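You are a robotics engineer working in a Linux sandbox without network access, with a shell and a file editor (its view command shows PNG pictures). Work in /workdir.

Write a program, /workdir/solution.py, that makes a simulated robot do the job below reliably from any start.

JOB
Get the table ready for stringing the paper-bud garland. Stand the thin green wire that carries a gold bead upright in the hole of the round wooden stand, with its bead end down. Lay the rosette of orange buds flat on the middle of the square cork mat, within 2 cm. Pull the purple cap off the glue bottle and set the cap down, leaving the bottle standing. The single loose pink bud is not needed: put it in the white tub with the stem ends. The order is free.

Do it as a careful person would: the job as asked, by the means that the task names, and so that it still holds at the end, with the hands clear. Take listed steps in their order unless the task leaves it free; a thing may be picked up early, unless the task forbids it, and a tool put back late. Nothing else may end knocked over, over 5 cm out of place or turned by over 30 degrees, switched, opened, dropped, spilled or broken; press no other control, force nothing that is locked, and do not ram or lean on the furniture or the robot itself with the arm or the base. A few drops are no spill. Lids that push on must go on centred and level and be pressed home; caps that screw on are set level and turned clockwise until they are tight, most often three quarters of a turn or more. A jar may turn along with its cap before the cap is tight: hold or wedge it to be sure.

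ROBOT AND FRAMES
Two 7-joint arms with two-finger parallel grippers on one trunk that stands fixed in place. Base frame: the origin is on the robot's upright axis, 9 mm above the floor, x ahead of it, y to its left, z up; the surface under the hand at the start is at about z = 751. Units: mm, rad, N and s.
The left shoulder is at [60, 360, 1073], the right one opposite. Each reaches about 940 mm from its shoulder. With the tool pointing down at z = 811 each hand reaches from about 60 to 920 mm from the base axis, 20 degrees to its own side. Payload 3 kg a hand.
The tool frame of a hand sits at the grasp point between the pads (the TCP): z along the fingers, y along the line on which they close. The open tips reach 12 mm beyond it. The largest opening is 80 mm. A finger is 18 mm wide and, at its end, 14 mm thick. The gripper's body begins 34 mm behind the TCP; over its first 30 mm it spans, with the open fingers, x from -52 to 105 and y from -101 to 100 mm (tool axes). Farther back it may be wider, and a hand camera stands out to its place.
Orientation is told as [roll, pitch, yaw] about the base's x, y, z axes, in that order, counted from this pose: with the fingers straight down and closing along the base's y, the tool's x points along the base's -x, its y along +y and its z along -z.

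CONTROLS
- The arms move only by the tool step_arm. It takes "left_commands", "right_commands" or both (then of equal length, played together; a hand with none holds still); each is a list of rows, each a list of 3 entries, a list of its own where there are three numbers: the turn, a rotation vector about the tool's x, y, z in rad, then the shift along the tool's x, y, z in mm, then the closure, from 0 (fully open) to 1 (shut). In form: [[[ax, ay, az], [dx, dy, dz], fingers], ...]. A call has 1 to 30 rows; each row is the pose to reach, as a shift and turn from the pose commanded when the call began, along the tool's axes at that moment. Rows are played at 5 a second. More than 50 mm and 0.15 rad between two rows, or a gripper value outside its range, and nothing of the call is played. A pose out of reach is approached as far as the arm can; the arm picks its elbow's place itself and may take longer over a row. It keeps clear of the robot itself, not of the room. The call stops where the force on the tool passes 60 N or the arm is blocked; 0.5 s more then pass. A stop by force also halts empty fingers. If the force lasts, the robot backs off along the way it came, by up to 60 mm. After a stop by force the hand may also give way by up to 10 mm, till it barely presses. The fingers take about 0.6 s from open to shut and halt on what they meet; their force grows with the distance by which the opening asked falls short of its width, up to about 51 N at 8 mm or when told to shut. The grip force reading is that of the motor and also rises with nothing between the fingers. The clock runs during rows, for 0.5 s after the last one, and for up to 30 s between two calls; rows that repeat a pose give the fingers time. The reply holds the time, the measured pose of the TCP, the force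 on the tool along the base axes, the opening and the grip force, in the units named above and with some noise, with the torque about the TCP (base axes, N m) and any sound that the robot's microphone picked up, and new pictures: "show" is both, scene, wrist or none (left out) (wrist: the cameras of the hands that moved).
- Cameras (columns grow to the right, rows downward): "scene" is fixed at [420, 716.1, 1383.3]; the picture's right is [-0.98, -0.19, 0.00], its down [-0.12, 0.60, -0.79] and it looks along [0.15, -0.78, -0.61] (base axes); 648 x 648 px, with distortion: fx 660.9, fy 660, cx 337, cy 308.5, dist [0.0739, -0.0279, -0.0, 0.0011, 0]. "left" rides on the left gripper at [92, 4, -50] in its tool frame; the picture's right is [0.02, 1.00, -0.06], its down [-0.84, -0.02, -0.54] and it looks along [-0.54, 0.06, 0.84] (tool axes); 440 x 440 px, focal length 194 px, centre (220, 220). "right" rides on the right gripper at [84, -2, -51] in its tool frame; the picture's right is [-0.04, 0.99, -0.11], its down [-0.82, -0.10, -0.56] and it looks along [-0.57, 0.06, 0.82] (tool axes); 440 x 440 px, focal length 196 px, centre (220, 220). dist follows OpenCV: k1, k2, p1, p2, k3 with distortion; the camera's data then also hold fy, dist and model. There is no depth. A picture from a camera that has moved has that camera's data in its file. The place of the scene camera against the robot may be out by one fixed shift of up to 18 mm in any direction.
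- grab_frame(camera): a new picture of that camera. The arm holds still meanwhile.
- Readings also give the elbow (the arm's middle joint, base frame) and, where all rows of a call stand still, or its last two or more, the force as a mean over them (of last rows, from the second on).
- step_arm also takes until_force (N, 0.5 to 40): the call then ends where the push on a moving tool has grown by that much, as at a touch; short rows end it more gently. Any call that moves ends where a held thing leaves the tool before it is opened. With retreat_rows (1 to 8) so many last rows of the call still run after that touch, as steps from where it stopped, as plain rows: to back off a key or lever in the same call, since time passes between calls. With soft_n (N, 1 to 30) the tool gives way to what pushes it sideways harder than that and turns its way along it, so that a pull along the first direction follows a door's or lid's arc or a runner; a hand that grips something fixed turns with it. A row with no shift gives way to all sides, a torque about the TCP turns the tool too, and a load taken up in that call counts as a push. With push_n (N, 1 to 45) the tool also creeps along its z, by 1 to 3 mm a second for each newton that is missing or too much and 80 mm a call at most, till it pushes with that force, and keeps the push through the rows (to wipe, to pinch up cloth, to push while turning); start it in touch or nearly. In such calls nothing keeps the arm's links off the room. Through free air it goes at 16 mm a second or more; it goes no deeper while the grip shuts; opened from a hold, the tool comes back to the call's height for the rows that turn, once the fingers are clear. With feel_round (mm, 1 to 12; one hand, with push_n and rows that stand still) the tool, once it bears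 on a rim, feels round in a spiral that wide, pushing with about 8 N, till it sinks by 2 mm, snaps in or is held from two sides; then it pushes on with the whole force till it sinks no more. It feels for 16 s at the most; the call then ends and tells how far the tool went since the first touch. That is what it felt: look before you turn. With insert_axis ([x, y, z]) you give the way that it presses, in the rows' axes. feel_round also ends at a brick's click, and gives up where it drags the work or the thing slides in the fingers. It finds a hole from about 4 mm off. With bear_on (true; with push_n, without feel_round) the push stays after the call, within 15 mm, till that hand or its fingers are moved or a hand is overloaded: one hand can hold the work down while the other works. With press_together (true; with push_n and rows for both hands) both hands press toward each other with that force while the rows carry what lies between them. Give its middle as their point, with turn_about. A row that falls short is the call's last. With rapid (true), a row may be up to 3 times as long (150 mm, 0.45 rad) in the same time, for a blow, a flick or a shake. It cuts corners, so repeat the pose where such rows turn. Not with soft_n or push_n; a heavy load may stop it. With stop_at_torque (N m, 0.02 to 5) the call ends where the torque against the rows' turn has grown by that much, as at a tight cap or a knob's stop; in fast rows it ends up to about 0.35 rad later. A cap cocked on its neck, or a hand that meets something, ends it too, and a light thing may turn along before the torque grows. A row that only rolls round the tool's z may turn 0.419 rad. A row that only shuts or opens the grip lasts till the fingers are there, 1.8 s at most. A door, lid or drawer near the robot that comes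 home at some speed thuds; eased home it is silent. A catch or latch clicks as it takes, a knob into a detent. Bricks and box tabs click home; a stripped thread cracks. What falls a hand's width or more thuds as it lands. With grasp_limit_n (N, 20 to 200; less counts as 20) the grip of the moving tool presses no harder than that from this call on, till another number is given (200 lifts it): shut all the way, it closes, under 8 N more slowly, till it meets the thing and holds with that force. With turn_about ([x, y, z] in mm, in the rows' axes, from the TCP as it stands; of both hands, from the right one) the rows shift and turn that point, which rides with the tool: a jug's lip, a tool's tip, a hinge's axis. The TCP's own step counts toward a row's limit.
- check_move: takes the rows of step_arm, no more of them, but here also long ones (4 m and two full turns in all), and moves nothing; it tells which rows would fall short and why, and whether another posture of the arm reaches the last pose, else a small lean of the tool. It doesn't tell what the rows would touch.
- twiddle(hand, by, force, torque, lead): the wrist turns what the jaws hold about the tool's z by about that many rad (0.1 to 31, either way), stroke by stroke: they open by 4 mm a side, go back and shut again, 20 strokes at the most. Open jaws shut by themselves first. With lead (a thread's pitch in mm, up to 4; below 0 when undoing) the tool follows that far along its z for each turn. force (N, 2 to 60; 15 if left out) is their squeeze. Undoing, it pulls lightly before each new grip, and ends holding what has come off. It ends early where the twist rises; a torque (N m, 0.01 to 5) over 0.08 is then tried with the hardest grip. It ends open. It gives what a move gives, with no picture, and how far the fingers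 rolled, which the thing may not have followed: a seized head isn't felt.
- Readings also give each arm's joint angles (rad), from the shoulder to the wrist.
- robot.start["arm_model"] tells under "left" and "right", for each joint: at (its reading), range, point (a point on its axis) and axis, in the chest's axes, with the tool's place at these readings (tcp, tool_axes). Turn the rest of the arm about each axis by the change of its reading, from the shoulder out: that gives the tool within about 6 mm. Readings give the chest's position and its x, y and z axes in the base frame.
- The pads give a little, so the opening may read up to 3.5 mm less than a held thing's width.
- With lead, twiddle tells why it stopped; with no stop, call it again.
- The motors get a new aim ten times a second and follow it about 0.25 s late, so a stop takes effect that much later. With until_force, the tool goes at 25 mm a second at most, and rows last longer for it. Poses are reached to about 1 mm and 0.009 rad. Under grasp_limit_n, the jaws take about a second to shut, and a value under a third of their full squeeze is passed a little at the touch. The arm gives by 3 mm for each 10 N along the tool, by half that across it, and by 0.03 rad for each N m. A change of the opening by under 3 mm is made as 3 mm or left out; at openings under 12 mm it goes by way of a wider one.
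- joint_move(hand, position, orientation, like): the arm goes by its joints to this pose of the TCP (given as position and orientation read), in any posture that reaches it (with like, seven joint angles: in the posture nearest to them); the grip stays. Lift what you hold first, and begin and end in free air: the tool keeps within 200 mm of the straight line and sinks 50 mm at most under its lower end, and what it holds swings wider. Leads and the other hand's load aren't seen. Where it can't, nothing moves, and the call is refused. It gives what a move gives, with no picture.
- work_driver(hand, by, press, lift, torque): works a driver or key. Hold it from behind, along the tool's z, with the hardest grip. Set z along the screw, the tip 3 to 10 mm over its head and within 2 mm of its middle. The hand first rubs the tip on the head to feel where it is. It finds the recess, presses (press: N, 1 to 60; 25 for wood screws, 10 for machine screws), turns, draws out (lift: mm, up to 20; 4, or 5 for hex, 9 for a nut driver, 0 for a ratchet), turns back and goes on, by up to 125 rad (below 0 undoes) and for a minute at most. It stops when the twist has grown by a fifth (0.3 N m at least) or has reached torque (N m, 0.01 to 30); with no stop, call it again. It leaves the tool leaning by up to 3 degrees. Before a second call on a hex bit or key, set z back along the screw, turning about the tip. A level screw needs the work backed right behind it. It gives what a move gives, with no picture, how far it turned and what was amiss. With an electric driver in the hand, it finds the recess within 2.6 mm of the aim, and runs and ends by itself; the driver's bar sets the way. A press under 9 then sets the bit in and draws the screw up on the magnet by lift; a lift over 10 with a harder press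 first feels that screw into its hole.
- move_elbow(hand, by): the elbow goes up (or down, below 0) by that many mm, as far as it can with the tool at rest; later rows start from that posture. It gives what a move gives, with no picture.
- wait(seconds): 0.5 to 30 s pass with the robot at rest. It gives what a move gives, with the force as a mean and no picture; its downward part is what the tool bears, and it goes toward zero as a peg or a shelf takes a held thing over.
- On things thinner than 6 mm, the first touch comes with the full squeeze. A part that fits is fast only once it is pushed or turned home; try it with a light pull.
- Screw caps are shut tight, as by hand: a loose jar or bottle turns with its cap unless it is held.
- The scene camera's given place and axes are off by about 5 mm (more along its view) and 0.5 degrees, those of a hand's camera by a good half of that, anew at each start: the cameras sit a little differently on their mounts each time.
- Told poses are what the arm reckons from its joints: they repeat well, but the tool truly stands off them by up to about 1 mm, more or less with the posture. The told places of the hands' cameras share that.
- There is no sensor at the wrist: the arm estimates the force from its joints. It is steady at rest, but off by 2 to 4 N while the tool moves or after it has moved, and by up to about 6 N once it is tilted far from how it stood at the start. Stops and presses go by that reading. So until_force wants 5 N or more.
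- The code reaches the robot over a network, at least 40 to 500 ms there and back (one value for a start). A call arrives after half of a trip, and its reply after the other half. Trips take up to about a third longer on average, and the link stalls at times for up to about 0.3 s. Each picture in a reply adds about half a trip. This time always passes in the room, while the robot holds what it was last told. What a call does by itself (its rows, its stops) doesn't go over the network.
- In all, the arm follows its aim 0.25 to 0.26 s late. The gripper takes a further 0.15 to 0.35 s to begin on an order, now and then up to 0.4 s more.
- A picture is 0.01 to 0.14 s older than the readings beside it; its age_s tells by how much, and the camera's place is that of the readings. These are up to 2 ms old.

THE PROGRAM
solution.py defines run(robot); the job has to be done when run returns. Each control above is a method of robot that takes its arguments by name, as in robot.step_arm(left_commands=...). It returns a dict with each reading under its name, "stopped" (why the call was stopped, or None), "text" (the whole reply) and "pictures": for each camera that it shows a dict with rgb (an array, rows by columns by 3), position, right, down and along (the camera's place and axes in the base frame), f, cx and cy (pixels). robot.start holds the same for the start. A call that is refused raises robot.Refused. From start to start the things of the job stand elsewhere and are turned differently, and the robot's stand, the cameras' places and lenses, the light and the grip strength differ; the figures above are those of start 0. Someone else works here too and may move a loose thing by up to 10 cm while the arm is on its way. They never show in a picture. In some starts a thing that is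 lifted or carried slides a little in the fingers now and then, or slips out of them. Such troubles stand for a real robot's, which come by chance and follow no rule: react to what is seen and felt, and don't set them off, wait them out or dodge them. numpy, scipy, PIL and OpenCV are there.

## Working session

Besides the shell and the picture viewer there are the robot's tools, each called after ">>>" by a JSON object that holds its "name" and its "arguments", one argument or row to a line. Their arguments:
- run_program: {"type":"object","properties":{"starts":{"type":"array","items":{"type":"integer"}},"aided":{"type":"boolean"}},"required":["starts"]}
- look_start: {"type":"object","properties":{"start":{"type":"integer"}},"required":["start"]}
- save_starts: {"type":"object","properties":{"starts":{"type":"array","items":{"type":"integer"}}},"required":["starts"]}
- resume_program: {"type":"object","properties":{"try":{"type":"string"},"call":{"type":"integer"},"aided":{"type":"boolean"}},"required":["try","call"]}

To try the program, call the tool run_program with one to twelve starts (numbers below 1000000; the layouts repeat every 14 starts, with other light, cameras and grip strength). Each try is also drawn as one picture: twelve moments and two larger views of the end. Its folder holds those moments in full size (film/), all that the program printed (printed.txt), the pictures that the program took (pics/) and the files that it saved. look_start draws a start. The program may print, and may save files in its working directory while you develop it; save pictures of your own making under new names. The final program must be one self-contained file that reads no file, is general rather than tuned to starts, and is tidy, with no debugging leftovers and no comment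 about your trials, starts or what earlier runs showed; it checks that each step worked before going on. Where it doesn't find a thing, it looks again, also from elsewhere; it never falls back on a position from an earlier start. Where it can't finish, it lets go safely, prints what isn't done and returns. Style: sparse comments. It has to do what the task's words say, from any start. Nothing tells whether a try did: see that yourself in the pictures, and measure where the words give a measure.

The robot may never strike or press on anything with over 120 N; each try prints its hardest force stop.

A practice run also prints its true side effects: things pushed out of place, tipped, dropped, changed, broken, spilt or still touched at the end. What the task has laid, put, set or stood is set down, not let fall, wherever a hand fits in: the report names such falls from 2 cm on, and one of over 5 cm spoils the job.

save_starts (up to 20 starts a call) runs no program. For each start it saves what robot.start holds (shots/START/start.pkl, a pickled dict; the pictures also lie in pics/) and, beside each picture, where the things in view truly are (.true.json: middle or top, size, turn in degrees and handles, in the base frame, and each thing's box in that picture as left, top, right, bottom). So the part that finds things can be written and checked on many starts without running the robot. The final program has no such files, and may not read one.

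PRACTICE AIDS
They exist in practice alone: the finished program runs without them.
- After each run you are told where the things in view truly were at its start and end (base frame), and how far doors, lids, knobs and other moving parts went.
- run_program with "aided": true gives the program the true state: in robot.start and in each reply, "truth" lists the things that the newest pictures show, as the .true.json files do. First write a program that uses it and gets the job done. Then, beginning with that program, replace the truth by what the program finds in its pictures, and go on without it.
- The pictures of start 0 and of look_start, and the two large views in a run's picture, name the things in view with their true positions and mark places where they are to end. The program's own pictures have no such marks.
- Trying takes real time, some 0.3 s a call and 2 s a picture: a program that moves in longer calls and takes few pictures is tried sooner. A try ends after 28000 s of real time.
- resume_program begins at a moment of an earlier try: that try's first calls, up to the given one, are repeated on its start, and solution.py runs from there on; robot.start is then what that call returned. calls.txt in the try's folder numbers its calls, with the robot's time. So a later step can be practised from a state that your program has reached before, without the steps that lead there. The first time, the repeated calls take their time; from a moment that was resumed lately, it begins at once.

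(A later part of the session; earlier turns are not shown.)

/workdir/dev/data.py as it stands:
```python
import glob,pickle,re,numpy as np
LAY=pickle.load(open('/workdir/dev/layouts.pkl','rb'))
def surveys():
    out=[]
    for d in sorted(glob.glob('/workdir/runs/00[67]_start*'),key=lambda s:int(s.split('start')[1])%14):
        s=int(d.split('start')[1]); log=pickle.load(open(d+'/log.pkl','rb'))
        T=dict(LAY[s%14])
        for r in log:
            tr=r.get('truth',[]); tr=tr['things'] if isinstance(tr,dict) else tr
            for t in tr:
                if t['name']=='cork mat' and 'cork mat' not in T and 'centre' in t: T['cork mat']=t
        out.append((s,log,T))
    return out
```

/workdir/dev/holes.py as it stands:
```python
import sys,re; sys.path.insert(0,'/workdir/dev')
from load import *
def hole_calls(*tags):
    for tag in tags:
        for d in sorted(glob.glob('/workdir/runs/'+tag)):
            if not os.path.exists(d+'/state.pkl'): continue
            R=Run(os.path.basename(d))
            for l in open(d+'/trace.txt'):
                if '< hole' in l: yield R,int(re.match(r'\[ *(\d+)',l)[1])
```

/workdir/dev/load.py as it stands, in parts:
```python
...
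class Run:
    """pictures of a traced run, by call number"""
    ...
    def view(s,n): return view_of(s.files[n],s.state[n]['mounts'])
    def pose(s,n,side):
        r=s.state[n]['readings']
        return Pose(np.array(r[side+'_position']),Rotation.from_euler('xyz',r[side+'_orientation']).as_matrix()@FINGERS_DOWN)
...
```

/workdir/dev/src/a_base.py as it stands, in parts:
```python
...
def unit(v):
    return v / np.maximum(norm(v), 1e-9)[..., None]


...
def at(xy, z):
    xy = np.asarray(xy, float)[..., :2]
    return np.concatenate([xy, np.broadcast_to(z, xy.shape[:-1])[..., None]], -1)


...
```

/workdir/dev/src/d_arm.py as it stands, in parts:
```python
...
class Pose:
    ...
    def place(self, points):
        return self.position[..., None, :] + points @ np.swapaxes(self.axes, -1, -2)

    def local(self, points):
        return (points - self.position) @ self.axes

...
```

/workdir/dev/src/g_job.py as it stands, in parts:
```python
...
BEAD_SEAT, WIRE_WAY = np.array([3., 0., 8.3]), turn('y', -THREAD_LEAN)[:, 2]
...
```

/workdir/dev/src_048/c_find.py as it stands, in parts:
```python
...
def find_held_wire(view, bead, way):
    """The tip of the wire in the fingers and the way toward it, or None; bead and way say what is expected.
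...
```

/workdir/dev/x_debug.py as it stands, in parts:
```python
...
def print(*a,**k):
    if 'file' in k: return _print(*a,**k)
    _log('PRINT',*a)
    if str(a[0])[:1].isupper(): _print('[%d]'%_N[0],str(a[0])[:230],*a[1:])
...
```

>>> {"name": "run_program", "arguments": {
  "starts": [121,124,112,116,117,114],
  "aided": true
}}

```text
start 121: the program ran to its end; ended at 413 s after 256 calls; force stops 0; side effects: none; picture: runs/050_start121/film.png
truly, at the start (base frame, mm): garland wire middle [455.0, 17.0, 764.0], turned -107.0 degrees; wire stand middle [604.0, -267.0, 774.0], turned -1.0 degrees; bud rosette middle [420.0, -132.0, 764.0], turned -96.0 degrees; cork mat top [630.0, -95.0, 766.0], turned -99.0 degrees; glue bottle middle [520.0, -74.0, 822.0], turned 98.0 degrees; dyed paper bud middle [553.0, 313.0, 763.0], turned 89.0 degrees; white tub middle [675.0, 89.0, 776.0], turned -70.0 degrees; awl middle [562.0, -418.0, 767.0], turned -95.0 degrees; desk fan vanes middle [916.0, -408.0, 951.0], turned to 0.0 degrees (shut 0.0, open 180.0); glue cap middle [520.0, -74.0, 876.0], turned 98.0 degrees; bud rosette middle [777.0, -340.0, 768.0], turned -78.0 degrees; medium-stemmed paper bud middle [751.0, 235.0, 768.0], turned 54.0 degrees; bud rosette middle [782.0, -274.0, 768.0], turned -95.0 degrees; long-stemmed paper bud middle [769.0, 217.0, 767.0], turned -20.0 degrees; medium-stemmed paper bud middle [773.0, 223.0, 768.0], turned -40.0 degrees; medium-stemmed paper bud middle [771.0, 279.0, 768.0], turned -75.0 degrees
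truly, at the end (base frame, mm): garland wire middle [605.0, -267.0, 835.0], turned 81.0 degrees; wire stand middle [605.0, -267.0, 774.0], turned -1.0 degrees; bud rosette middle [632.0, -97.0, 770.0], turned 51.0 degrees; cork mat top [630.0, -95.0, 766.0], turned -99.0 degrees; glue bottle middle [521.0, -77.0, 822.0], turned 97.0 degrees; dyed paper bud middle [683.0, 98.0, 764.0], turned 51.0 degrees; white tub middle [675.0, 89.0, 776.0], turned -70.0 degrees; awl middle [562.0, -418.0, 767.0], turned -95.0 degrees; steel dish middle [680.0, 451.0, 773.0], turned -95.0 degrees
truly, parts that move: desk fan vanes turns from 0 (shut) to 180 (open) degrees: 0 at the start, 0 to 0 on the way, 0 at the end; desk fan speed dial turns from 0 (shut) to 120 (open) degrees: 0 at the start, 0 to 0 on the way, 0 at the end
[256] The table is ready.

start 124: the program ran to its end; ended at 371 s after 230 calls; force stops 0; side effects: none; picture: runs/050_start124/film.png
truly, at the start (base frame, mm): garland wire middle [464.0, 136.0, 765.0], turned -89.0 degrees; wire stand middle [851.0, 52.0, 775.0], turned -100.0 degrees; bud rosette middle [443.0, 11.0, 765.0], turned 97.0 degrees; cork mat top [658.0, 70.0, 767.0], turned -76.0 degrees; glue bottle middle [752.0, -287.0, 823.0], turned 159.0 degrees; dyed paper bud middle [394.0, 450.0, 763.0], turned 47.0 degrees; white tub middle [673.0, 289.0, 777.0], turned -93.0 degrees; glue cap middle [752.0, -287.0, 877.0], turned 159.0 degrees; awl middle [661.0, -258.0, 768.0], turned -84.0 degrees; bud rosette middle [854.0, -137.0, 769.0], turned -67.0 degrees; desk fan vanes middle [1005.0, -175.0, 952.0], turned to 0.0 degrees (shut 0.0, open 180.0); bud rosette middle [846.0, -72.0, 769.0],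 turned -84.0 degrees; medium-stemmed paper bud middle [712.0, 421.0, 768.0], turned 66.0 degrees; cork mat middle [658.0, 70.0, 764.0], turned -73.0 degrees; long-stemmed paper bud middle [733.0, 406.0, 768.0], turned -8.0 degrees; steel tray middle [880.0, -101.0, 768.0], turned -84.0 degrees
truly, at the end (base frame, mm): garland wire middle [851.0, 52.0, 835.0], turned 52.0 degrees; wire stand middle [851.0, 52.0, 775.0], turned -100.0 degrees; bud rosette middle [658.0, 70.0, 771.0], turned 106.0 degrees; cork mat top [658.0, 70.0, 767.0], turned -76.0 degrees; glue bottle middle [753.0, -289.0, 823.0], turned 159.0 degrees; dyed paper bud middle [682.0, 294.0, 765.0], turned 28.0 degrees; white tub middle [673.0, 289.0, 777.0], turned -93.0 degrees; steel dish middle [598.0, 617.0, 775.0], turned -84.0 degrees; medium-stemmed paper bud middle [715.0, 494.0, 769.0], turned -34.0 degrees
truly, parts that move: desk fan vanes turns from 0 (shut) to 180 (open) degrees: 0 at the start, 0 to 0 on the way, 0 at the end; paper drawer slides from 0 (shut) to 300 (open) mm: 0 at the start, 0 to 0 on the way, 0 at the end; desk fan speed dial turns from 0 (shut) to 120 (open) degrees: 0 at the start, 0 to 0 on the way, 0 at the end
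[230] The table is ready.

start 112: the program ran to its end; ended at 446 s after 268 calls; force stops 0; side effects: none; picture: runs/050_start112/film.png
truly, at the start (base frame, mm): garland wire middle [477.0, 67.0, 755.0], turned -72.0 degrees; wire stand middle [920.0, -63.0, 765.0], turned 115.0 degrees; bud rosette middle [568.0, -71.0, 755.0], turned -78.0 degrees; cork mat top [670.0, -25.0, 757.0], turned -91.0 degrees; glue bottle middle [809.0, -97.0, 813.0], turned 62.0 degrees; dyed paper bud middle [493.0, 314.0, 754.0], turned -68.0 degrees; white tub middle [713.0, 153.0, 767.0], turned -98.0 degrees; awl middle [618.0, -356.0, 758.0], turned -92.0 degrees; cork mat middle [670.0, -25.0, 754.0], turned -88.0 degrees; glue cap middle [809.0, -97.0, 867.0], turned 62.0 degrees; bud rosette middle [829.0, -200.0, 759.0], turned -92.0 degrees; bud rosette middle [827.0, -266.0, 759.0], turned -75.0 degrees; medium-stemmed paper bud middle [769.0, 307.0, 759.0], turned 57.0 degrees; white card disc middle [744.0, 71.0, 751.0], turned -99.0 degrees; white card disc middle [754.0, 64.0, 752.0], turned -65.0 degrees; long-stemmed paper bud middle [788.0, 290.0, 758.0], turned -17.0 degrees
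truly, at the end (base frame, mm): garland wire middle [915.0, -85.0, 826.0], turned 118.0 degrees; wire stand middle [914.0, -85.0, 765.0], turned 111.0 degrees; bud rosette middle [667.0, -25.0, 761.0], turned -92.0 degrees; cork mat top [670.0, -25.0, 757.0], turned -91.0 degrees; glue bottle middle [808.0, -97.0, 813.0], turned 63.0 degrees; dyed paper bud middle [719.0, 141.0, 756.0], turned -69.0 degrees; white tub middle [713.0, 153.0, 767.0], turned -98.0 degrees; awl middle [618.0, -356.0, 758.0], turned -92.0 degrees; glue cap middle [519.0, -240.0, 763.0], turned 62.0 degrees; steel dish middle [686.0, 518.0, 764.0], turned -92.0 degrees
truly, parts that move: desk fan vanes turns from 0 (shut) to 180 (open) degrees: 0 at the start, 0 to 0 on the way, 0 at the end; desk fan speed dial turns from 0 (shut) to 120 (open) degrees: 0 at the start, 0 to 0 on the way, 0 at the end
[268] The table is ready.

start 116: the program ran to its end; ended at 450 s after 228 calls; force stops 0; side effects: none; picture: runs/050_start116/film.png
truly, at the start (base frame, mm): garland wire middle [486.0, 53.0, 770.0], turned -86.0 degrees; wire stand middle [915.0, 20.0, 780.0], turned -117.0 degrees; bud rosette middle [449.0, -54.0, 770.0], turned 6.0 degrees; cork mat top [690.0, -24.0, 772.0], turned -98.0 degrees; glue bottle middle [643.0, -230.0, 828.0], turned 83.0 degrees; dyed paper bud middle [601.0, 242.0, 769.0], turned -126.0 degrees; white tub middle [713.0, 152.0, 782.0], turned -90.0 degrees; glue cap middle [643.0, -230.0, 882.0], turned 83.0 degrees; awl middle [661.0, -370.0, 774.0], turned -88.0 degrees; stem end middle [729.0, 154.0, 768.0], turned -7.0 degrees; white card disc middle [740.0, 59.0, 767.0], turned -71.0 degrees; cork mat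 middle [690.0, -24.0, 769.0], turned -95.0 degrees; white card disc middle [782.0, 90.0, 767.0], turned -88.0 degrees; bud rosette middle [864.0, -265.0, 774.0], turned -71.0 degrees; bud rosette middle [860.0, -199.0, 774.0], turned -88.0 degrees; white card disc middle [809.0, 62.0, 767.0], turned -43.0 degrees
truly, at the end (base frame, mm): garland wire middle [906.0, 53.0, 841.0], turned 40.0 degrees; wire stand middle [906.0, 52.0, 780.0], turned -115.0 degrees; bud rosette middle [690.0, -23.0, 776.0], turned 8.0 degrees; cork mat top [690.0, -24.0, 772.0], turned -98.0 degrees; glue bottle middle [644.0, -230.0, 828.0], turned 83.0 degrees; dyed paper bud middle [701.0, 146.0, 770.0], turned -150.0 degrees; white tub middle [713.0, 152.0, 782.0], turned -90.0 degrees; steel dish middle [663.0, 506.0, 780.0], turned -88.0 degrees; glue cap middle [540.0, -260.0, 778.0], turned 55.0 degrees; awl middle [661.0, -370.0, 774.0], turned -88.0 degrees
truly, parts that move: desk fan vanes turns from 0 (shut) to 180 (open) degrees: 0 at the start, 0 to 0 on the way, 0 at the end; desk fan speed dial turns from 0 (shut) to 120 (open) degrees: 0 at the start, 0 to 0 on the way, 0 at the end
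[228] The table is ready.

start 117: the program ran to its end; ended at 1079 s after 654 calls; force stops 0; side effects: none; picture: runs/050_start117/film.png
truly, at the start (base frame, mm): garland wire middle [403.0, 131.0, 772.0], turned -84.0 degrees; wire stand middle [585.0, -78.0, 782.0], turned -19.0 degrees; bud rosette middle [356.0, 35.0, 772.0], turned 160.0 degrees; cork mat top [617.0, 85.0, 774.0], turned -73.0 degrees; glue bottle middle [493.0, -19.0, 830.0], turned -78.0 degrees; dyed paper bud middle [522.0, 290.0, 770.0], turned -30.0 degrees; white tub middle [649.0, 270.0, 784.0], turned -87.0 degrees; glue cap middle [493.0, -19.0, 884.0], turned -78.0 degrees; awl middle [550.0, -247.0, 775.0], turned -88.0 degrees; cork mat middle [617.0, 85.0, 771.0], turned -70.0 degrees; thread drawer middle [461.0, 42.0, 664.0], slid to 36.1 (shut 0.0, open 300.0); stem end middle [655.0, 255.0, 770.0], turned -125.0 degrees; stem end middle [665.0, 272.0, 770.0], turned -5.0 degrees
truly, at the end (base frame, mm): garland wire middle [586.0, -78.0, 843.0], turned -111.0 degrees; wire stand middle [585.0, -78.0, 782.0], turned -19.0 degrees; bud rosette middle [617.0, 84.0, 778.0], turned -175.0 degrees; cork mat top [617.0, 84.0, 774.0], turned -73.0 degrees; glue bottle middle [494.0, -20.0, 830.0], turned -78.0 degrees; dyed paper bud middle [658.0, 275.0, 772.0], turned 31.0 degrees; white tub middle [649.0, 270.0, 784.0], turned -87.0 degrees; steel dish middle [558.0, 610.0, 781.0], turned -24.0 degrees; medium-stemmed paper bud middle [666.0, 511.0, 776.0], turned -15.0 degrees; long-stemmed paper bud middle [662.0, 539.0, 776.0], turned -137.0 degrees; glue cap middle [460.0, -224.0, 780.0], turned -82.0 degrees; medium-stemmed paper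 bud middle [681.0, 488.0, 776.0], turned -44.0 degrees; medium-stemmed paper bud middle [683.0, 532.0, 782.0], turned -94.0 degrees; long-stemmed paper bud middle [680.0, 571.0, 777.0], turned 176.0 degrees; long-stemmed paper bud middle [688.0, 494.0, 775.0], turned 159.0 degrees; awl middle [550.0, -247.0, 775.0], turned -88.0 degrees
truly, parts that move: thread drawer slides from 0 (shut) to 300 (open) mm: 36.1 at the start, 36.1 to 36.1 on the way, 36.1 at the end; desk fan vanes turns from 0 (shut) to 180 (open) degrees: 0 at the start, 0 to 0 on the way, 0 at the end; desk fan speed dial turns from 0 (shut) to 120 (open) degrees: 0 at the start, 0 to 0 on the way, 0 at the end
[154] Could not stand the wire in its hole: the wire has slipped in the fingers.
[203] Could not stand the wire in its hole: the wire has slipped in the fingers.
[252] Could not stand the wire in its hole: the wire has slipped in the fingers.
[301] Could not stand the wire in its hole: the wire has slipped in the fingers.
[341] Could not stand the wire in its hole: the right hand stopped in row 4 (right hand): the held thing left the tool.
[383] Could not stand the wire in its hole: the wire has slipped in the fingers.
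[433] Could not stand the wire in its hole: the wire has slipped in the fingers.
[482] Could not stand the wire in its hole: the wire has slipped in the fingers.
[532] Could not stand the wire in its hole: the wire has slipped in the fingers.
[582] Could not stand the wire in its hole: the wire has slipped in the fingers.
[654] The table is ready.

start 114: the program ran to its end; ended at 501 s after 276 calls; force stops 0; side effects: none; picture: runs/050_start114/film.png
truly, at the start (base frame, mm): garland wire middle [465.0, 61.0, 771.0], turned -105.0 degrees; wire stand middle [912.0, -39.0, 780.0], turned 3.0 degrees; bud rosette middle [372.0, -15.0, 771.0], turned 68.0 degrees; cork mat top [672.0, -60.0, 772.0], turned -114.0 degrees; glue bottle middle [717.0, -254.0, 828.0], turned -129.0 degrees; dyed paper bud middle [598.0, 368.0, 769.0], turned 126.0 degrees; white tub middle [729.0, 119.0, 782.0], turned -86.0 degrees; glue cap middle [717.0, -254.0, 882.0], turned -129.0 degrees; awl middle [639.0, -397.0, 774.0], turned -148.0 degrees; cork mat middle [672.0, -60.0, 769.0], turned -111.0 degrees; medium-stemmed paper bud middle [766.0, 272.0, 774.0], turned 55.0 degrees; long-stemmed paper bud middle [785.0, 254.0, 774.0], turned -19.0 degrees; medium-stemmed paper bud middle [789.0, 260.0, 774.0], turned -39.0 degrees; short-stemmed paper bud middle [804.0, 214.0, 775.0], turned -113.0 degrees
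truly, at the end (base frame, mm): garland wire middle [906.0, -62.0, 841.0], turned 132.0 degrees; wire stand middle [906.0, -62.0, 780.0], turned 7.0 degrees; bud rosette middle [673.0, -59.0, 777.0], turned 66.0 degrees; cork mat top [673.0, -60.0, 772.0], turned -114.0 degrees; glue bottle middle [717.0, -256.0, 828.0], turned -127.0 degrees; dyed paper bud middle [722.0, 131.0, 770.0], turned 122.0 degrees; white tub middle [729.0, 120.0, 782.0], turned -86.0 degrees; glue cap middle [520.0, -258.0, 778.0], turned -129.0 degrees; awl middle [640.0, -398.0, 774.0], turned -149.0 degrees; steel dish middle [691.0, 485.0, 779.0], turned -94.0 degrees
truly, parts that move: desk fan vanes turns from 0 (shut) to 180 (open) degrees: 0 at the start, 0 to 0 on the way, 0 at the end; thread drawer slides from 0 (shut) to 300 (open) mm: 0 at the start, 0 to 0 on the way, 0 at the end; paper drawer slides from 0 (shut) to 300 (open) mm: 57.4 at the start, 57.4 to 57.4 on the way, 57.4 at the end; desk fan speed dial turns from 0 (shut) to 120 (open) degrees: 0 at the start, 0 to 0 on the way, 0 at the end
[276] The table is ready.
```

```bash
cd /workdir && cat dev/tr.sh; grep -c "JM-OFF" runs/050_*/*.txt | grep -v ":0"; grep -h "REFUSED" runs/050_*/*.txt | head; ls runs/050_start117; dev/tr.sh 050_start117 130 165 220
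```

```text
#!/bin/bash
# tr.sh tag from to : part of a trace
awk -F'[][ ]+' -v a=$2 -v b=$3 '$2>=a && $2<=b' /workdir/runs/$1*/trace.txt | sed -E 's/np.int64\(([0-9]+)\)/\1/; s/ +/ /g; s/; the commanded pose is now the measured one//; s/\{.until_force.: /{uf /; s/\{.grasp_limit_n.: /{gl /; s/grab_frame \{.camera.: /pic /; s/^\[ ?([0-9]+) [0-9]+\]/\1/' | grep -v "^[0-9]* pic" | sed -E "s/ q \[[^]]*\]/${Q}/" | cut -c1-${4:-170}
calls.txt
film
film.png
ground.pkl
pics
printed.txt
solution.py
state.pkl
trace.txt
130 r 2 [ 390.2 -499.7 1088.6] gap 32.5 0.0 F [-2.3 1.1 -0.2] 
131 r 0 JM 0.00 [ 405.3 -327.3 1042.7] gap 32.5 0.1 
132 r 0 JM 0.01 [ 420.8 -154. 995.9] gap 32.5 0.1 
133 r 0 JM 0.00 [436.2 20. 948.8] gap 32.5 0.0 
134 r 0 JM 0.02 [446.1 134.3 919.3] gap 32.5 0.0 
135 r 3 [446.3 134.2 919.1] gap 32.5 0.1 F [-0.7 -0.7 -0.6] 
136 < locate wire ([444.7, 135.3], 5.5, 0, 1.0) (0.0s)
137 r 5 [445.5 135.7 831.4] gap 32.5 0.0 F [-3. 0.4 0.9] 
138 < locate wire ([444.6, 135.8], 5.5, 0, 1.0) (0.0s)
139 r 0 JM 0.01 [444.8 135.8 815.5] gap 32.5 0.0 
140 r 0 JM 0.01 [443.4 135.8 808.5] gap 32.5 0.1 
141 r 3 [444.1 136.2 793.5] gap 32.5 0.0 F [-3. 0.5 2.1] 
142 r 15 {uf 5} [443.7 135.7 782.7] gap 32.5 0.1 F [-2.1 1.3 1.6] TOUCH
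142 < touch_down right -1.2 (3.8s)
143 r 4 {gl 20} [443.7 135.7 782.7] gap 11.5 19.9 F [-2.1 1.5 1.1] 
143 truth wire [403.0, 132.0, 772.0] -84.0 93 
144 r 4 {gl 200} [443.7 135.7 782.7] gap 10.9 51.3 F [-2.1 1.5 1. ] 
145 r 6 [443.8 135.1 831.3] gap 10.9 50.7 F [-2. 2.3 0.1] 
145 truth wire [403.0, 131.0, 820.0] -84.0 93 inhand [41.9 -0. -7.2]
145 < holds right 1.0 (0.0s)
145 < threading_plan right ('right', 18.6, 26, [0.1, 0.7, -0.0, 1.8, 1.1, 1.5, 0.6]) (0.1s)
146 r 0 JM 0.00 [443.7 134.3 950.5] gap 10.9 51.4 
146 truth wire [402.0, 130.0, 940.0] -85.0 93 inhand [42.4 -0.2 -8.4]
147 r 0 JM 0.03 [485.2 59.3 949.8] gap 10.9 50.8 
147 truth wire [446.0, 75.0, 950.0] -110.0 78 inhand [41.5 -0.2 -7.9]
148 r 0 JM 0.01 [539.8 -39.6 950. ] gap 10.9 51.4 
148 truth wire [520.0, -10.0, 974.0] -129.0 45 inhand [42.2 0.5 -8.1]
149 r 0 JM 0.00 [ 594.2 -138.4 949.8] gap 10.9 50.4 
149 truth wire [588.0, -126.0, 990.0] -145.0 5 inhand [42.5 0. -2.5]
150 r 0 JM 0.00 [ 594.5 -138.9 872.2] gap 10.9 51.2 
150 truth wire [589.0, -127.0, 912.0] -145.0 5 inhand [41.8 0.5 -3. ]
151 r 3 [ 594.5 -139. 872.3] gap 10.9 51.1 F [ 0.3 -0.5 -0.7] 
151 truth wire [589.0, -127.0, 913.0] -145.0 5 inhand [42.7 0.5 -3.3]
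152 < locate stand ([586.8, -79.3], 0.0, 0, 0.7) (0.1s)
153 r 5 [ 592.7 -113.1 834.4] gap 10.9 50.4 F [-0.8 -1.4 -0.3] 
153 truth wire [587.0, -101.0, 875.0] -145.0 5 inhand [42.6 0.1 -2.9]
154 < holds right 1.0 (0.0s)
154 PRINT Could not stand the wire in its hole: the wire has slipped in the fingers.
154 >> recover
155 wait {'seconds': 1} 
155 < holds right 1.0 (0.0s)
156 r 4 [ 592.5 -113.4 859.3] gap 10.9 50.8 F [-0.8 -1.5 -1.3] 
156 truth wire [587.0, -101.0, 900.0] -145.0 5 inhand [42.8 0.4 -2.8]
157 r 0 JM 0.01 [ 591.7 -113.2 950.5] gap 10.9 50.7 
157 truth wire [586.0, -101.0, 991.0] -145.0 5 inhand [42.6 0.1 -2.9]
158 r 0 JM 0.01 [538.3 -23.1 950.1] gap 10.9 51.2 
158 truth wire [515.0, 7.0, 970.0] -128.0 50 inhand [42.9 0.2 -2.8]
159 r 0 JM 0.04 [471. 90.2 950. ] gap 10.9 51.0 
159 truth wire [430.0, 99.0, 941.0] -103.0 89 inhand [42.8 -0. -3.1]
160 r 0 JM 0.02 [443.4 135.5 949.5] gap 10.9 50.8 
160 truth wire [404.0, 132.0, 935.0] -85.0 98 inhand [42. 0.5 -3.6]
161 r 0 JM 0.02 [444.2 135.5 828.1] gap 10.9 50.8 
161 truth wire [405.0, 132.0, 813.0] -85.0 98 inhand [42. 0.3 -3.1]
162 r 3 [442.6 135.3 807.2] gap 10.9 51.0 F [-3. 1.4 3. ] 
162 truth wire [403.0, 132.0, 792.0] -85.0 98 inhand [42.4 0.7 -3.1]
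163 r 30 {uf 5} [442.6 135.6 783.7] gap 10.9 51.1 F [-3.5 1.6 2.5] TOUCH
163 truth wire [403.0, 132.0, 772.0] -85.0 93 inhand [41. 0.4 -6.3]
163 < touch_down right 1.0 (8.2s)
164 r 5 [443.1 135.4 783.7] gap 40.9 0.0 F [-3.5 0.7 2.5] 
165 r 4 [424.8 134. 824.1] gap 40.9 0.0 F [-2.5 0.5 -0.1] 
```

```bash
cd /workdir && cat dev/x_debug.py; cat dev/pics.py; grep -n "def find_held_wire" -A45 dev/src/c_find.py
```

```text
import time as _time, pickle as _pickle, traceback as _tb
np.set_printoptions(precision=1, suppress=True, linewidth=200)
_LOG=open('trace.txt','w',buffering=1); _N=[0]; _T0=_time.time(); _JOB=[]; _PICS={}
def _log(*a): print('[%3d %5.0f]'%(_N[0],_time.time()-_T0),*a,file=_LOG)
_print=print
def print(*a,**k):
    if 'file' in k: return _print(*a,**k)
    _log('PRINT',*a)
    if str(a[0])[:1].isupper(): _print('[%d]'%_N[0],str(a[0])[:230],*a[1:])
_NAMES={'cork mat':'mat','white tub':'tub','wire stand':'stand','glue bottle':'bottle','dyed paper bud':'bud','garland wire':'wire','glue cap':'cap'}
class _Robot:
    def __init__(s,r): s.r=r; s.start=r.start; s.Refused=r.Refused; s.truth={}
    def note(s,rep):
        T=rep.get('truth') or []; T=T['things'] if isinstance(T,dict) else T
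        for t in T:
            if t['name'] in _NAMES and 'centre' in t and 'size' in t:
                k=_NAMES[t['name']]; v=(t['centre'],t['yaw'],t['tilt'])
                if s.truth.get(k)!=v:
                    held=''
                    for a in (_JOB[0].arms if _JOB else []):
                        if a.load and a.load.kind==k and a.side+'_position' in rep:
                            P=Pose(np.array(rep[a.side+'_position']),Rotation.from_euler('xyz',rep[a.side+'_orientation']).as_matrix()@FINGERS_DOWN)
                            held='inhand %s'%P.local(np.array(v[0]))
                    _log('   truth',k,*v,held); s.truth[k]=v
    def __getattr__(s,name):
        def call(**k):
            _N[0]+=1
            try: rep=getattr(s.r,name)(**k)
            except s.Refused as e: _log('REFUSED',name,np.array(k.get('like',0)),str(e)[:300]); raise
            if name=='step_arm':
                for h in('left','right'):
                    if h+'_commands' in k:
                        heard=[l for l in rep['text'].splitlines() if 'heard' in l]
                        _log(h[0],len(k[h+'_commands']),{a:b for a,b in k.items() if 'commands' not in a} or '',np.array(rep[h+'_position']),'gap',rep[h+'_finger_gap'],rep[h+'_grasp_force'],'F',np.array(rep[h+'_contact_force']),'q',np.array(rep[h+'_joint angles']),'TOUCH' if 'as much as was' in (rep['stopped'] or '') else (rep['stopped'] or ''),*heard)
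            elif name=='joint_move':
                h=k['hand']; dq=abs(np.array(k['like'])-rep[h+'_joint angles']).max()
                _log(h[0],0,'JM' if dq<.4 else 'JM-OFF %s'%tuple([np.round(k['like'],1).tolist()]),'%.2f'%dq,np.array(rep[h+'_position']),'gap',rep[h+'_finger_gap'],rep[h+'_grasp_force'],'q',np.array(rep[h+'_joint angles']),rep['stopped'] or '')
            else:
                _log(name,k,rep.get('stopped') or '')
                if _JOB and name=='grab_frame': 
                    j=_JOB[0]; _PICS[_N[0]]=dict(placed=set(j.placed),mounts=dict(j.scene.mounts),table=j.table,things={a:replace(b,view=None).__dict__ for a,b in j.things.items()},readings={a:b for a,b in j.link.readings.items() if a not in('pictures','truth','text')},truth=dict(s.truth))
            s.note(rep)
            if name!='step_arm' and _N[0] in _PICS: _PICS[_N[0]]['truth']=dict(s.truth)
            return rep
        return call
def _trace(cls,names,show=lambda r:''):
    for n in names:
        def wrap(f,n=n):
            def g(self,*a,**k):
                t=_time.time(); _a=[x.side if isinstance(x,Arm) else x for x in a if isinstance(x,(str,Arm))]
                if show is None: _log('>>',n,*_a)
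                r=f(self,*a,**k)
                if show: _log('  <',n,*_a,show(r),'(%.1fs)'%(_time.time()-t))
                return r
            return g
        setattr(cls,n,wrap(getattr(cls,n)))
_trace(Job,['transfer','uncap','stand_wire','return_bottle','carry_bottle','recover','survey','pull_cap','fetch_cap','move_bottle_aside','draw_stand_nearer'],None)
_trace(Job,[n for n in dir(Job) if n.endswith('_plan')],lambda p:p and (p.arm.side,round(float(p.cost),1),p.option,p.start.round(1).tolist()))
_trace(Job,['touch_down','holds'],lambda r:r if r is None else round(float(r),1))
_trace(Scene,['locate'],lambda t:t and (t.xy.round(1).tolist(),round(float(t.yaw),1),t.base,round(float(t.score),2))+('lying',)*t.lying)
_GROUNDS={}; _gi=Ground.__init__
def _ground_init(self,*a):
    import zlib
    _gi(self,*a); _GROUNDS[_N[0]]=zlib.compress(_pickle.dumps(self.__dict__),1)
Ground.__init__=_ground_init
_fh=find_hole
def find_hole(*a):
    r=_fh(*a); _log('  < hole',r); return r
def run(robot):
    r=_Robot(robot); r.note(robot.start); j=Job(r); _JOB.append(j)
    try: j.do()
    finally:
        _log('table',j.table,j.scene.mounts); _pickle.dump(_PICS,open('state.pkl','wb')); _pickle.dump(_GROUNDS,open('ground.pkl','wb'))
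import sys; sys.path.insert(0,'/workdir/dev')
from load import *
R=Run(sys.argv[1]); ns=[int(a) for a in sys.argv[2:]] or list(R.files)[-6:]
print(ns)
sheet([R.view(n).rgb for n in ns],3)
202:def find_held_wire(view, bead, way):
203-    """The tip of the wire in the fingers and the way toward it, or None; bead and way say what is expected.
204-
205-    The long end runs up the picture, and its width tells how close to the camera it passes.
206-    """
207-    red, green, blue = cv2.split(view.rgb)
208-    root = bead - BEAD_LENGTH / 2 * way
209-    column, row = view.project(root)
210-
211-    def pixels(start, slope, rise):
212-        return np.stack(np.broadcast_arrays(start + slope * rise, row - rise), -1)
213-
214-    starts, slopes = column + np.arange(-10, 10, .5), np.arange(-.7, .7, .007)
215-    cover = sample(view.green, pixels(starts[:, None, None], slopes[:, None], np.arange(20, row - 4, 4))).mean(-1)
216-    i, k = np.unravel_index(cover.argmax(), cover.shape)
217-    start, slope, rises = starts[i], slopes[k], np.arange(20, row - 2)
218-    top = rises[np.cumsum(sample(view.green, pixels(start, slope, rises)) - .6).argmax()]
219-    if top < .4 * row:
220-        return None
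221-    contrast = cv2.Sobel(green - (red + blue) / 2, cv2.CV_32F, 1, 0)
222-    for _ in range(2):
223-        starts, slopes = start + np.arange(-3, 3, .1), slope + np.arange(-.16, .16, .0005)
224-        ridge = sample(green - np.maximum(red, blue), pixels(starts[:, None], slope, np.arange(15, 45))).mean(1)
225-        start, sides = starts[ndimage.gaussian_filter1d(ridge, 10, mode='nearest').argmax()], []
226-        for side in (-1, 1):
227-            edge = sample(-side * contrast, pixels(start + 1.4 * side, slopes[:, None], np.arange(top / 3, top - 2)))
228-            sides.append((start + 1.4 * side, slopes[edge.mean(1).argmax()]))
229-        slope = (sides[0][1] + sides[1][1]) / 2
230-
231-    left, right, middle = (view.ray(pixels(*line, .75 * top)) for line in (*sides, (start, slope)))
232-    width = norm(unit(np.cross(left, way)) - unit(np.cross(right, way)))
233-    upper = view.origin + middle * WIRE_WIDTH / max(width, .01) / norm(np.cross(middle, way))
234-    rays = view.ray(pixels(start, slope, np.arange(-11, 11, .25)))
235-    roots = view.origin + rays * (((root - view.origin) @ way) / (rays @ way))[:, None]
236-    ahead = unit(roots[-1] - roots[0])
237-    rings = roots[:, None] + (circles((3.1, 5, 6.6)) @ [ahead, np.cross(way, ahead)])[:, None]
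238-    face, rim, beyond = view.read(np.log(red + 20), rings)
239-    root = roots[np.argmax(np.percentile(face - rim, 35, axis=1) + .3 * (beyond - rim)[:, np.arange(-4, 5)].mean(1))]
240-    way = unit(root - upper)
241-    return root + (WIRE_STUB + BEAD_LENGTH / 2) * way, way
242-
243-
244-def shows_wire_standing(view, table, stand):
245-    slopes = at(square(.16, 65), 1.)
246-    lines = at(stand.xy, table + STAND_TOP) + slopes[:, None, None] * np.linspace(82, 112, 32)[:, None]
247-    return view.read(view.green, lines).mean(1).max() > .55
```

```bash
cd /workdir && grep -E "truth wire.*inhand|PRINT|hole" runs/050_start117/trace.txt | sed -E 's/ +/ /g; s/truth wire//; s/\.0,/,/g' | awk '{print}' | cut -c1-100 | awk 'NR<=190' | python -c "
import sys,re
prev=None
for l in sys.stdin:
    m=re.search(r'inhand \[(.*)\]',l)
    if m:
        v=[float(x) for x in m.group(1).split()]
        if prev is None or max(abs(a-b) for a,b in zip(v,prev))>1.8: print(l.rstrip())
        prev=v
    else: print(l.rstrip()); 
"; echo; grep -E "truth wire.*inhand|PRINT|hole" runs/050_start117/trace.txt | tail -22 | sed -E 's/ +/ /g; s/truth wire//; s/\.0,/,/g'
```

```text
[145 274]  [403, 131, 820.0] -84.0 93 inhand [41.9 -0. -7.2]
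[149 283]  [588, -126, 990.0] -145.0 5 inhand [42.5 0. -2.5]
[154 290] PRINT Could not stand the wire in its hole: the wire has slipped in the fingers.
[163 314]  [403, 132, 772.0] -85.0 93 inhand [41. 0.4 -6.3]
[194 364]  [402, 133, 820.0] -84.0 93 inhand [43.7 -0.2 -9.1]
[203 379] PRINT Could not stand the wire in its hole: the wire has slipped in the fingers.
[244 451]  [402, 135, 937.0] -86.0 96 inhand [43.8 0.9 -5.4]
[248 458]  [589, -126, 915.0] -126.0 7 inhand [44.5 0.3 -2.5]
[252 463] PRINT Could not stand the wire in its hole: the wire has slipped in the fingers.
[261 482]  [404, 135, 772.0] -84.0 93 inhand [43. 0.7 -6.9]
[292 528]  [404, 134, 820.0] -83.0 93 inhand [43.1 -0.8 -8.8]
[301 545] PRINT Could not stand the wire in its hole: the wire has slipped in the fingers.
[341 615]  [403, 136, 772.0] -83.0 93 inhand [60.7 0.3 29.9]
[341 615] PRINT Could not stand the wire in its hole: the right hand stopped in row 4 (right hand):
[373 663]  [403, 135, 819.0] -82.0 93 inhand [42.9 -1.1 -7.7]
[383 678] PRINT Could not stand the wire in its hole: the wire has slipped in the fingers.
[387 686]  [516, 8, 972.0] -110.0 47 inhand [42.7 0.2 -4.8]
[388 688]  [430, 103, 941.0] -100.0 88 inhand [42.8 0. -2.6]
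[392 700]  [405, 136, 772.0] -82.0 93 inhand [41.4 0.2 -5.2]
[423 745]  [405, 137, 819.0] -83.0 94 inhand [43.6 0.6 -8.4]
[433 762] PRINT Could not stand the wire in its hole: the wire has slipped in the fingers.
[478 841]  [589, -127, 915.0] -125.0 5 inhand [44.4 -0.2 -4.2]
[482 846] PRINT Could not stand the wire in its hole: the wire has slipped in the fingers.
[491 870]  [405, 138, 772.0] -83.0 93 inhand [42.8 0.2 -7. ]
[525 927]  [518, -6, 973.0] -108.0 47 inhand [43.4 -0.3 -6.2]
[532 937] PRINT Could not stand the wire in its hole: the wire has slipped in the fingers.
[537 947]  [429, 106, 941.0] -101.0 90 inhand [44.9 -0. -3.4]
[541 958]  [405, 139, 772.0] -83.0 93 inhand [43.1 0.3 -7.5]
[582 1023] PRINT Could not stand the wire in its hole: the wire has slipped in the fingers.
[632 1106] < hole [587.1 -77.6]
[654 1144] PRINT The table is ready.

[585 1028]  [588, -106, 993.0] -127.0 0 inhand [42.8 -0.2 -8.3]
[586 1031]  [518, 9, 975.0] -109.0 44 inhand [43. -0.2 -8.1]
[587 1033]  [431, 107, 946.0] -97.0 84 inhand [42.5 0.3 -7.6]
[588 1035]  [407, 140, 939.0] -83.0 93 inhand [41.9 0.5 -7. ]
[589 1036]  [407, 141, 816.0] -83.0 93 inhand [42.2 0.5 -7.1]
[590 1038]  [406, 139, 797.0] -83.0 93 inhand [42.1 -0.1 -7.3]
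[591 1044]  [406, 140, 772.0] -83.0 93 inhand [42.4 0.6 -7.1]
[622 1089]  [406, 140, 819.0] -83.0 93 inhand [42.4 -0.4 -8.3]
[623 1092]  [405, 140, 910.0] -83.0 93 inhand [42.8 -0.5 -8.2]
[624 1094]  [434, 103, 915.0] -97.0 85 inhand [42.8 0.2 -7.9]
[625 1096]  [487, 43, 931.0] -103.0 65 inhand [42.7 0.4 -8.2]
[626 1098]  [548, -32, 951.0] -102.0 36 inhand [43. -0.1 -8.5]
[627 1100]  [605, -127, 963.0] -109.0 0 inhand [43.2 0.4 -8.1]
[628 1101]  [606, -129, 915.0] -109.0 1 inhand [42.4 -0.3 -8.5]
[629 1102]  [605, -128, 915.0] -109.0 0 inhand [42.7 -0. -8.1]
[631 1106]  [596, -104, 877.0] -109.0 0 inhand [43. -0.3 -8.3]
[632 1106] < hole [587.1 -77.6]
[633 1109]  [585, -78, 879.0] -109.0 0 inhand [43.3 -0.9 -8.3]
[634 1110]  [585, -78, 877.0] -110.0 0 inhand [42.9 -0.2 -7.9]
[635 1119]  [586, -79, 851.0] -110.0 0 inhand [42. -0.2 -8.5]
[637 1121]  [586, -79, 853.0] -110.0 0 inhand [42.9 0.1 -8.7]
[654 1144] PRINT The table is ready.
```

```bash
cd /workdir && python dev/pics.py 050_start117 154 203 252 301 383 433 && cat dev/ev_held.py dev/load.py
```

```text
[154, 203, 252, 301, 383, 433]
import sys,time; sys.path.insert(0,'/workdir/dev')
from holes import *
for R,n0 in hole_calls(*sys.argv[1:]):
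  for n in [k for k in R.files if k<=n0][-2:]:
    v=R.view(n); P=R.pose(n,v.side); bead=P.place(BEAD_SEAT[None])[0]; way=P.axes@WIRE_WAY; T=R.state[n]['truth']
    t=time.time(); f=find_held_wire(v,bead,way); t=time.time()-t
    if f is None: print(R.dir[-10:],n,None); continue
    tip,w=f; A=np.array([unit(at(P.axes[:,2],0.)),P.axes[:,1]]); mid=tip-70*w
    h=find_hole(v,R.state[n]['table'],R.things(n)['stand']) if n==n0 else None
    print(R.dir[-10:],n,'tilt',np.degrees(A@-w).round(1),'true',T['wire'][2],'tip-nominal',(A@(tip-bead-26*way)).round(1),'mid err',(A@(mid-T['wire'][0])).round(1),'hole err',h is not None and (A[:,:2]@(h-T['stand'][0][:2])).round(1),'%.2f'%t)
import sys,glob,types; sys.path.insert(0,'/workdir/dev')
from data import *
def build():
    return ''.join(open(f).read() for f in sorted(glob.glob('/workdir/dev/src/*.py')))
_m=types.ModuleType('sol'); sys.modules['sol']=_m
exec(compile(build(),'/workdir/solution.py','exec'),_m.__dict__)
globals().update({k:v for k,v in _m.__dict__.items() if not k.startswith('__')})
sol=_m
import json,os
np.set_printoptions(precision=2,suppress=True,linewidth=170)
def picture(path):
    d=json.load(open(path[:-4]+'.json')); d['rgb']=cv2.imread(path)[...,::-1].copy(); return d
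def view_of(path,mounts=None):
    side='left' if 'left' in os.path.basename(path) else 'right'
    v=View(picture(path),side,np.zeros(6) if mounts is None else np.array(mounts[side])); v.name=os.path.basename(path)[:-4]; return v
def run_dir(tag): return sorted(glob.glob('/workdir/runs/'+tag))[0]
def views_of(tag,mounts=None):
    return [view_of(f,mounts) for f in sorted(glob.glob(run_dir(tag)+'/pics/*.png')) if 'scene' not in f and '/000_' not in f]
def crop(v,p,r,size=200):
    q=v.project(np.array(p,float)) if len(p)==3 else p
    return cv2.resize(cv2.getRectSubPix(v.rgb.astype(np.uint8),(2*r,2*r),(float(q[0]),float(q[1]))),(size,size),interpolation=cv2.INTER_CUBIC)
def sheet(ims,cols,out='a'):
    ims=list(ims)
    while len(ims)%cols: ims.append(ims[0]*0)
    cv2.imwrite('/workdir/view/%s.png'%out,np.vstack([np.hstack(ims[k:k+cols]) for k in range(0,len(ims),cols)])[...,::-1].astype(np.uint8))
import pickle as _pk
class Run:
    """pictures of a traced run, by call number"""
    def __init__(s,tag):
        s.dir=run_dir(tag); s.state=_pk.load(open(s.dir+'/state.pkl','rb'))
        files=sorted(f for f in glob.glob(s.dir+'/pics/*.png') if '/000_' not in f)
        s.files=dict(zip(sorted(s.state),files))
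    def view(s,n): return view_of(s.files[n],s.state[n]['mounts'])
    def pose(s,n,side):
        r=s.state[n]['readings']
        return Pose(np.array(r[side+'_position']),Rotation.from_euler('xyz',r[side+'_orientation']).as_matrix()@FINGERS_DOWN)
    def things(s,n): return {k:Thing(**v) for k,v in s.state[n]['things'].items()}
```

View /workdir/view/a.png

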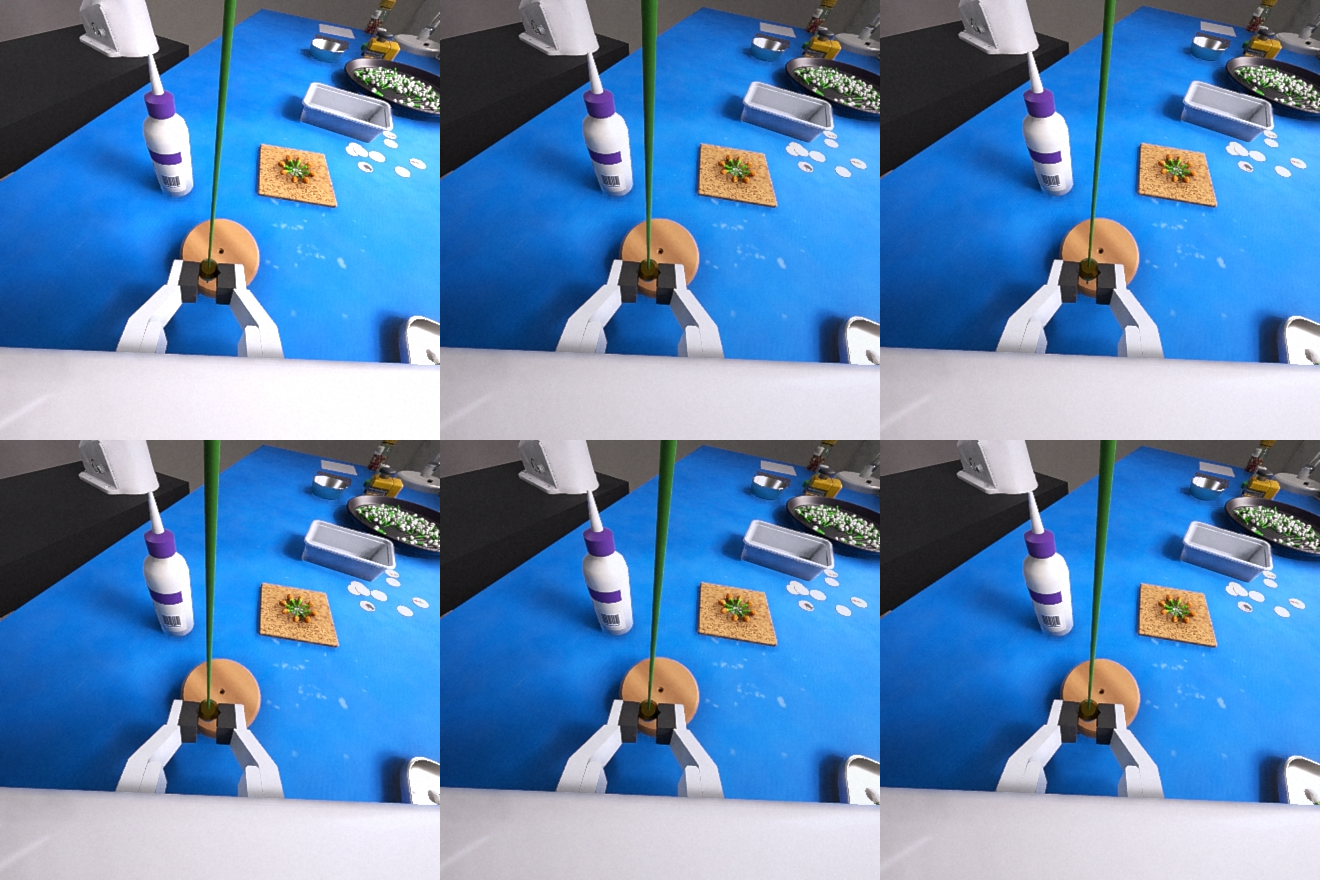

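```bash
cd /workdir && cat dev/holes.py; cat > /tmp/t.py <<'E'
import sys,time; sys.path.insert(0,'/workdir/dev')
from load import *
R=Run('050_start117')
for n in (154,203,252,301,383,433,482,532,582,632):
  for m in (n-2,n):
    v=R.view(m); P=R.pose(m,v.side); bead=P.place(BEAD_SEAT[None])[0]; way=P.axes@WIRE_WAY; T=R.state[m]['truth']
    f=find_held_wire(v,bead,way)
    if f is None: print(m,None); continue
    tip,w=f; A=np.array([unit(at(P.axes[:,2],0.)),P.axes[:,1]]); mid=tip-70*w
    print(m,'tilt',np.degrees(A@-w).round(1),'true',T['wire'][2],P.local(np.array(T['wire'][0])).round(1),'tip-nominal',(A@(tip-bead-26*way)).round(1),'mid err',(A@(mid-T['wire'][0])).round(1), 'cam',P.local(v.origin).round(1))
print(R.state[n]['mounts'])
E
python /tmp/t.py
```

```text
import sys,re; sys.path.insert(0,'/workdir/dev')
from load import *
def hole_calls(*tags):
    for tag in tags:
        for d in sorted(glob.glob('/workdir/runs/'+tag)):
            if not os.path.exists(d+'/state.pkl'): continue
            R=Run(os.path.basename(d))
            for l in open(d+'/trace.txt'):
                if '< hole' in l: yield R,int(re.match(r'\[ *(\d+)',l)[1])
152 tilt [17.5  0.5] true 5 [42.7  0.5 -3.3] tip-nominal [-9.3  0.8] mid err [7.6 0.8] cam [ 88.    1.2 -52.6]
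154 tilt [19.   0.5] true 5 [42.6  0.1 -2.9] tip-nominal [-10.    0.8] mid err [8.7 1.3] cam [ 88.1   1.1 -52.2]
201 tilt [16.1 -1.5] true 1 [43.6 -0.8 -7.8] tip-nominal [-8.9  2. ] mid err [10.2  0.9] cam [ 87.9   1.6 -52.1]
203 tilt [16.6 -1.6] true 1 [44.4 -0.6 -8.3] tip-nominal [-9.3  2.1] mid err [10.6  0.7] cam [ 88.4   1.7 -52.2]
250 tilt [19.5  0.5] true 7 [44.1  0.1 -2.5] tip-nominal [-11.    0.9] mid err [7.4 1.4] cam [ 87.9   1.4 -52.2]
252 tilt [20.8  0.4] true 7 [44.2 -0.3 -2.3] tip-nominal [-10.8   0.9] mid err [8.6 1.7] cam [ 88.    1.3 -52. ]
299 tilt [16.5 -1.3] true 1 [42.7 -0.2 -8. ] tip-nominal [-9.   1.9] mid err [11.1  0.6] cam [ 87.9   1.6 -52.2]
301 tilt [16.1 -1.3] true 1 [43.1 -0.6 -8.5] tip-nominal [-9.4  2.1] mid err [10.1  1.1] cam [ 87.9   1.7 -52.5]
381 tilt [ 0.5 -0.9] true 1 [42.4 -0.5 -8.4] tip-nominal [-1.7  1.9] mid err [-0.1  1.4] cam [ 87.8   1.4 -52.3]
383 tilt [20.   0.6] true 1 [41.8 -0.1 -7. ] tip-nominal [-11.3   0.7] mid err [12.2  1.5] cam [ 88.3   1.3 -52.2]
431 tilt [ 1.6 -0. ] true 1 [43.9  0.1 -8.1] tip-nominal [-1.1  1. ] mid err [0.5 0.9] cam [ 88.2   1.1 -52.2]
433 tilt [20.8  0.6] true 1 [43.  -0.1 -7.1] tip-nominal [-12.    0.5] mid err [12.1  1.3] cam [ 87.8   1.1 -52.5]
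480 tilt [20.1  0.7] true 5 [44.3  0.2 -4.3] tip-nominal [-12.    0.8] mid err [8.5 1.5] cam [ 87.8   1.4 -52.4]
482 tilt [20.5  0.8] true 5 [43.9 -0.  -3.9] tip-nominal [-10.7   0.6] mid err [10.1  1.5] cam [ 88.1   1.2 -52.2]
530 tilt [3.6 0.1] true 2 [44.2  0.4 -6.6] tip-nominal [-2.   1.5] mid err [0.6 1.3] cam [ 88.    1.6 -52.5]
532 tilt [19.8  0.6] true 2 [43.6  0.4 -6.3] tip-nominal [-10.5   0.7] mid err [11.8  1. ] cam [ 88.1   1.2 -52.4]
580 tilt [ 0.2 -0.6] true 1 [43.4 -0.1 -9.2] tip-nominal [-0.5  1.7] mid err [0.7 1.1] cam [ 88.1   1.6 -52.4]
582 tilt [18.6  0.1] true 1 [42.8 -0.2 -8.4] tip-nominal [-10.8   0.8] mid err [12.1  1.2] cam [ 88.    1.3 -52.5]
630 tilt [ 0.7 -0.2] true 0 [42.7 -0.  -8.1] tip-nominal [-1.7  1.4] mid err [-0.4  1.1] cam [ 87.7   1.4 -52.6]
632 tilt [ 0.8 -0.2] true 0 [43.  -0.3 -8.3] tip-nominal [-0.8  1.4] mid err [0.4 1.4] cam [ 88.2   1.4 -52.3]
{'left': array([ 1.52,  2.82, -2.55, -0.  ,  0.  ,  0.  ]), 'right': array([ 0.93,  1.29, -0.02,  0.  ,  0.  , -0.  ])}
```

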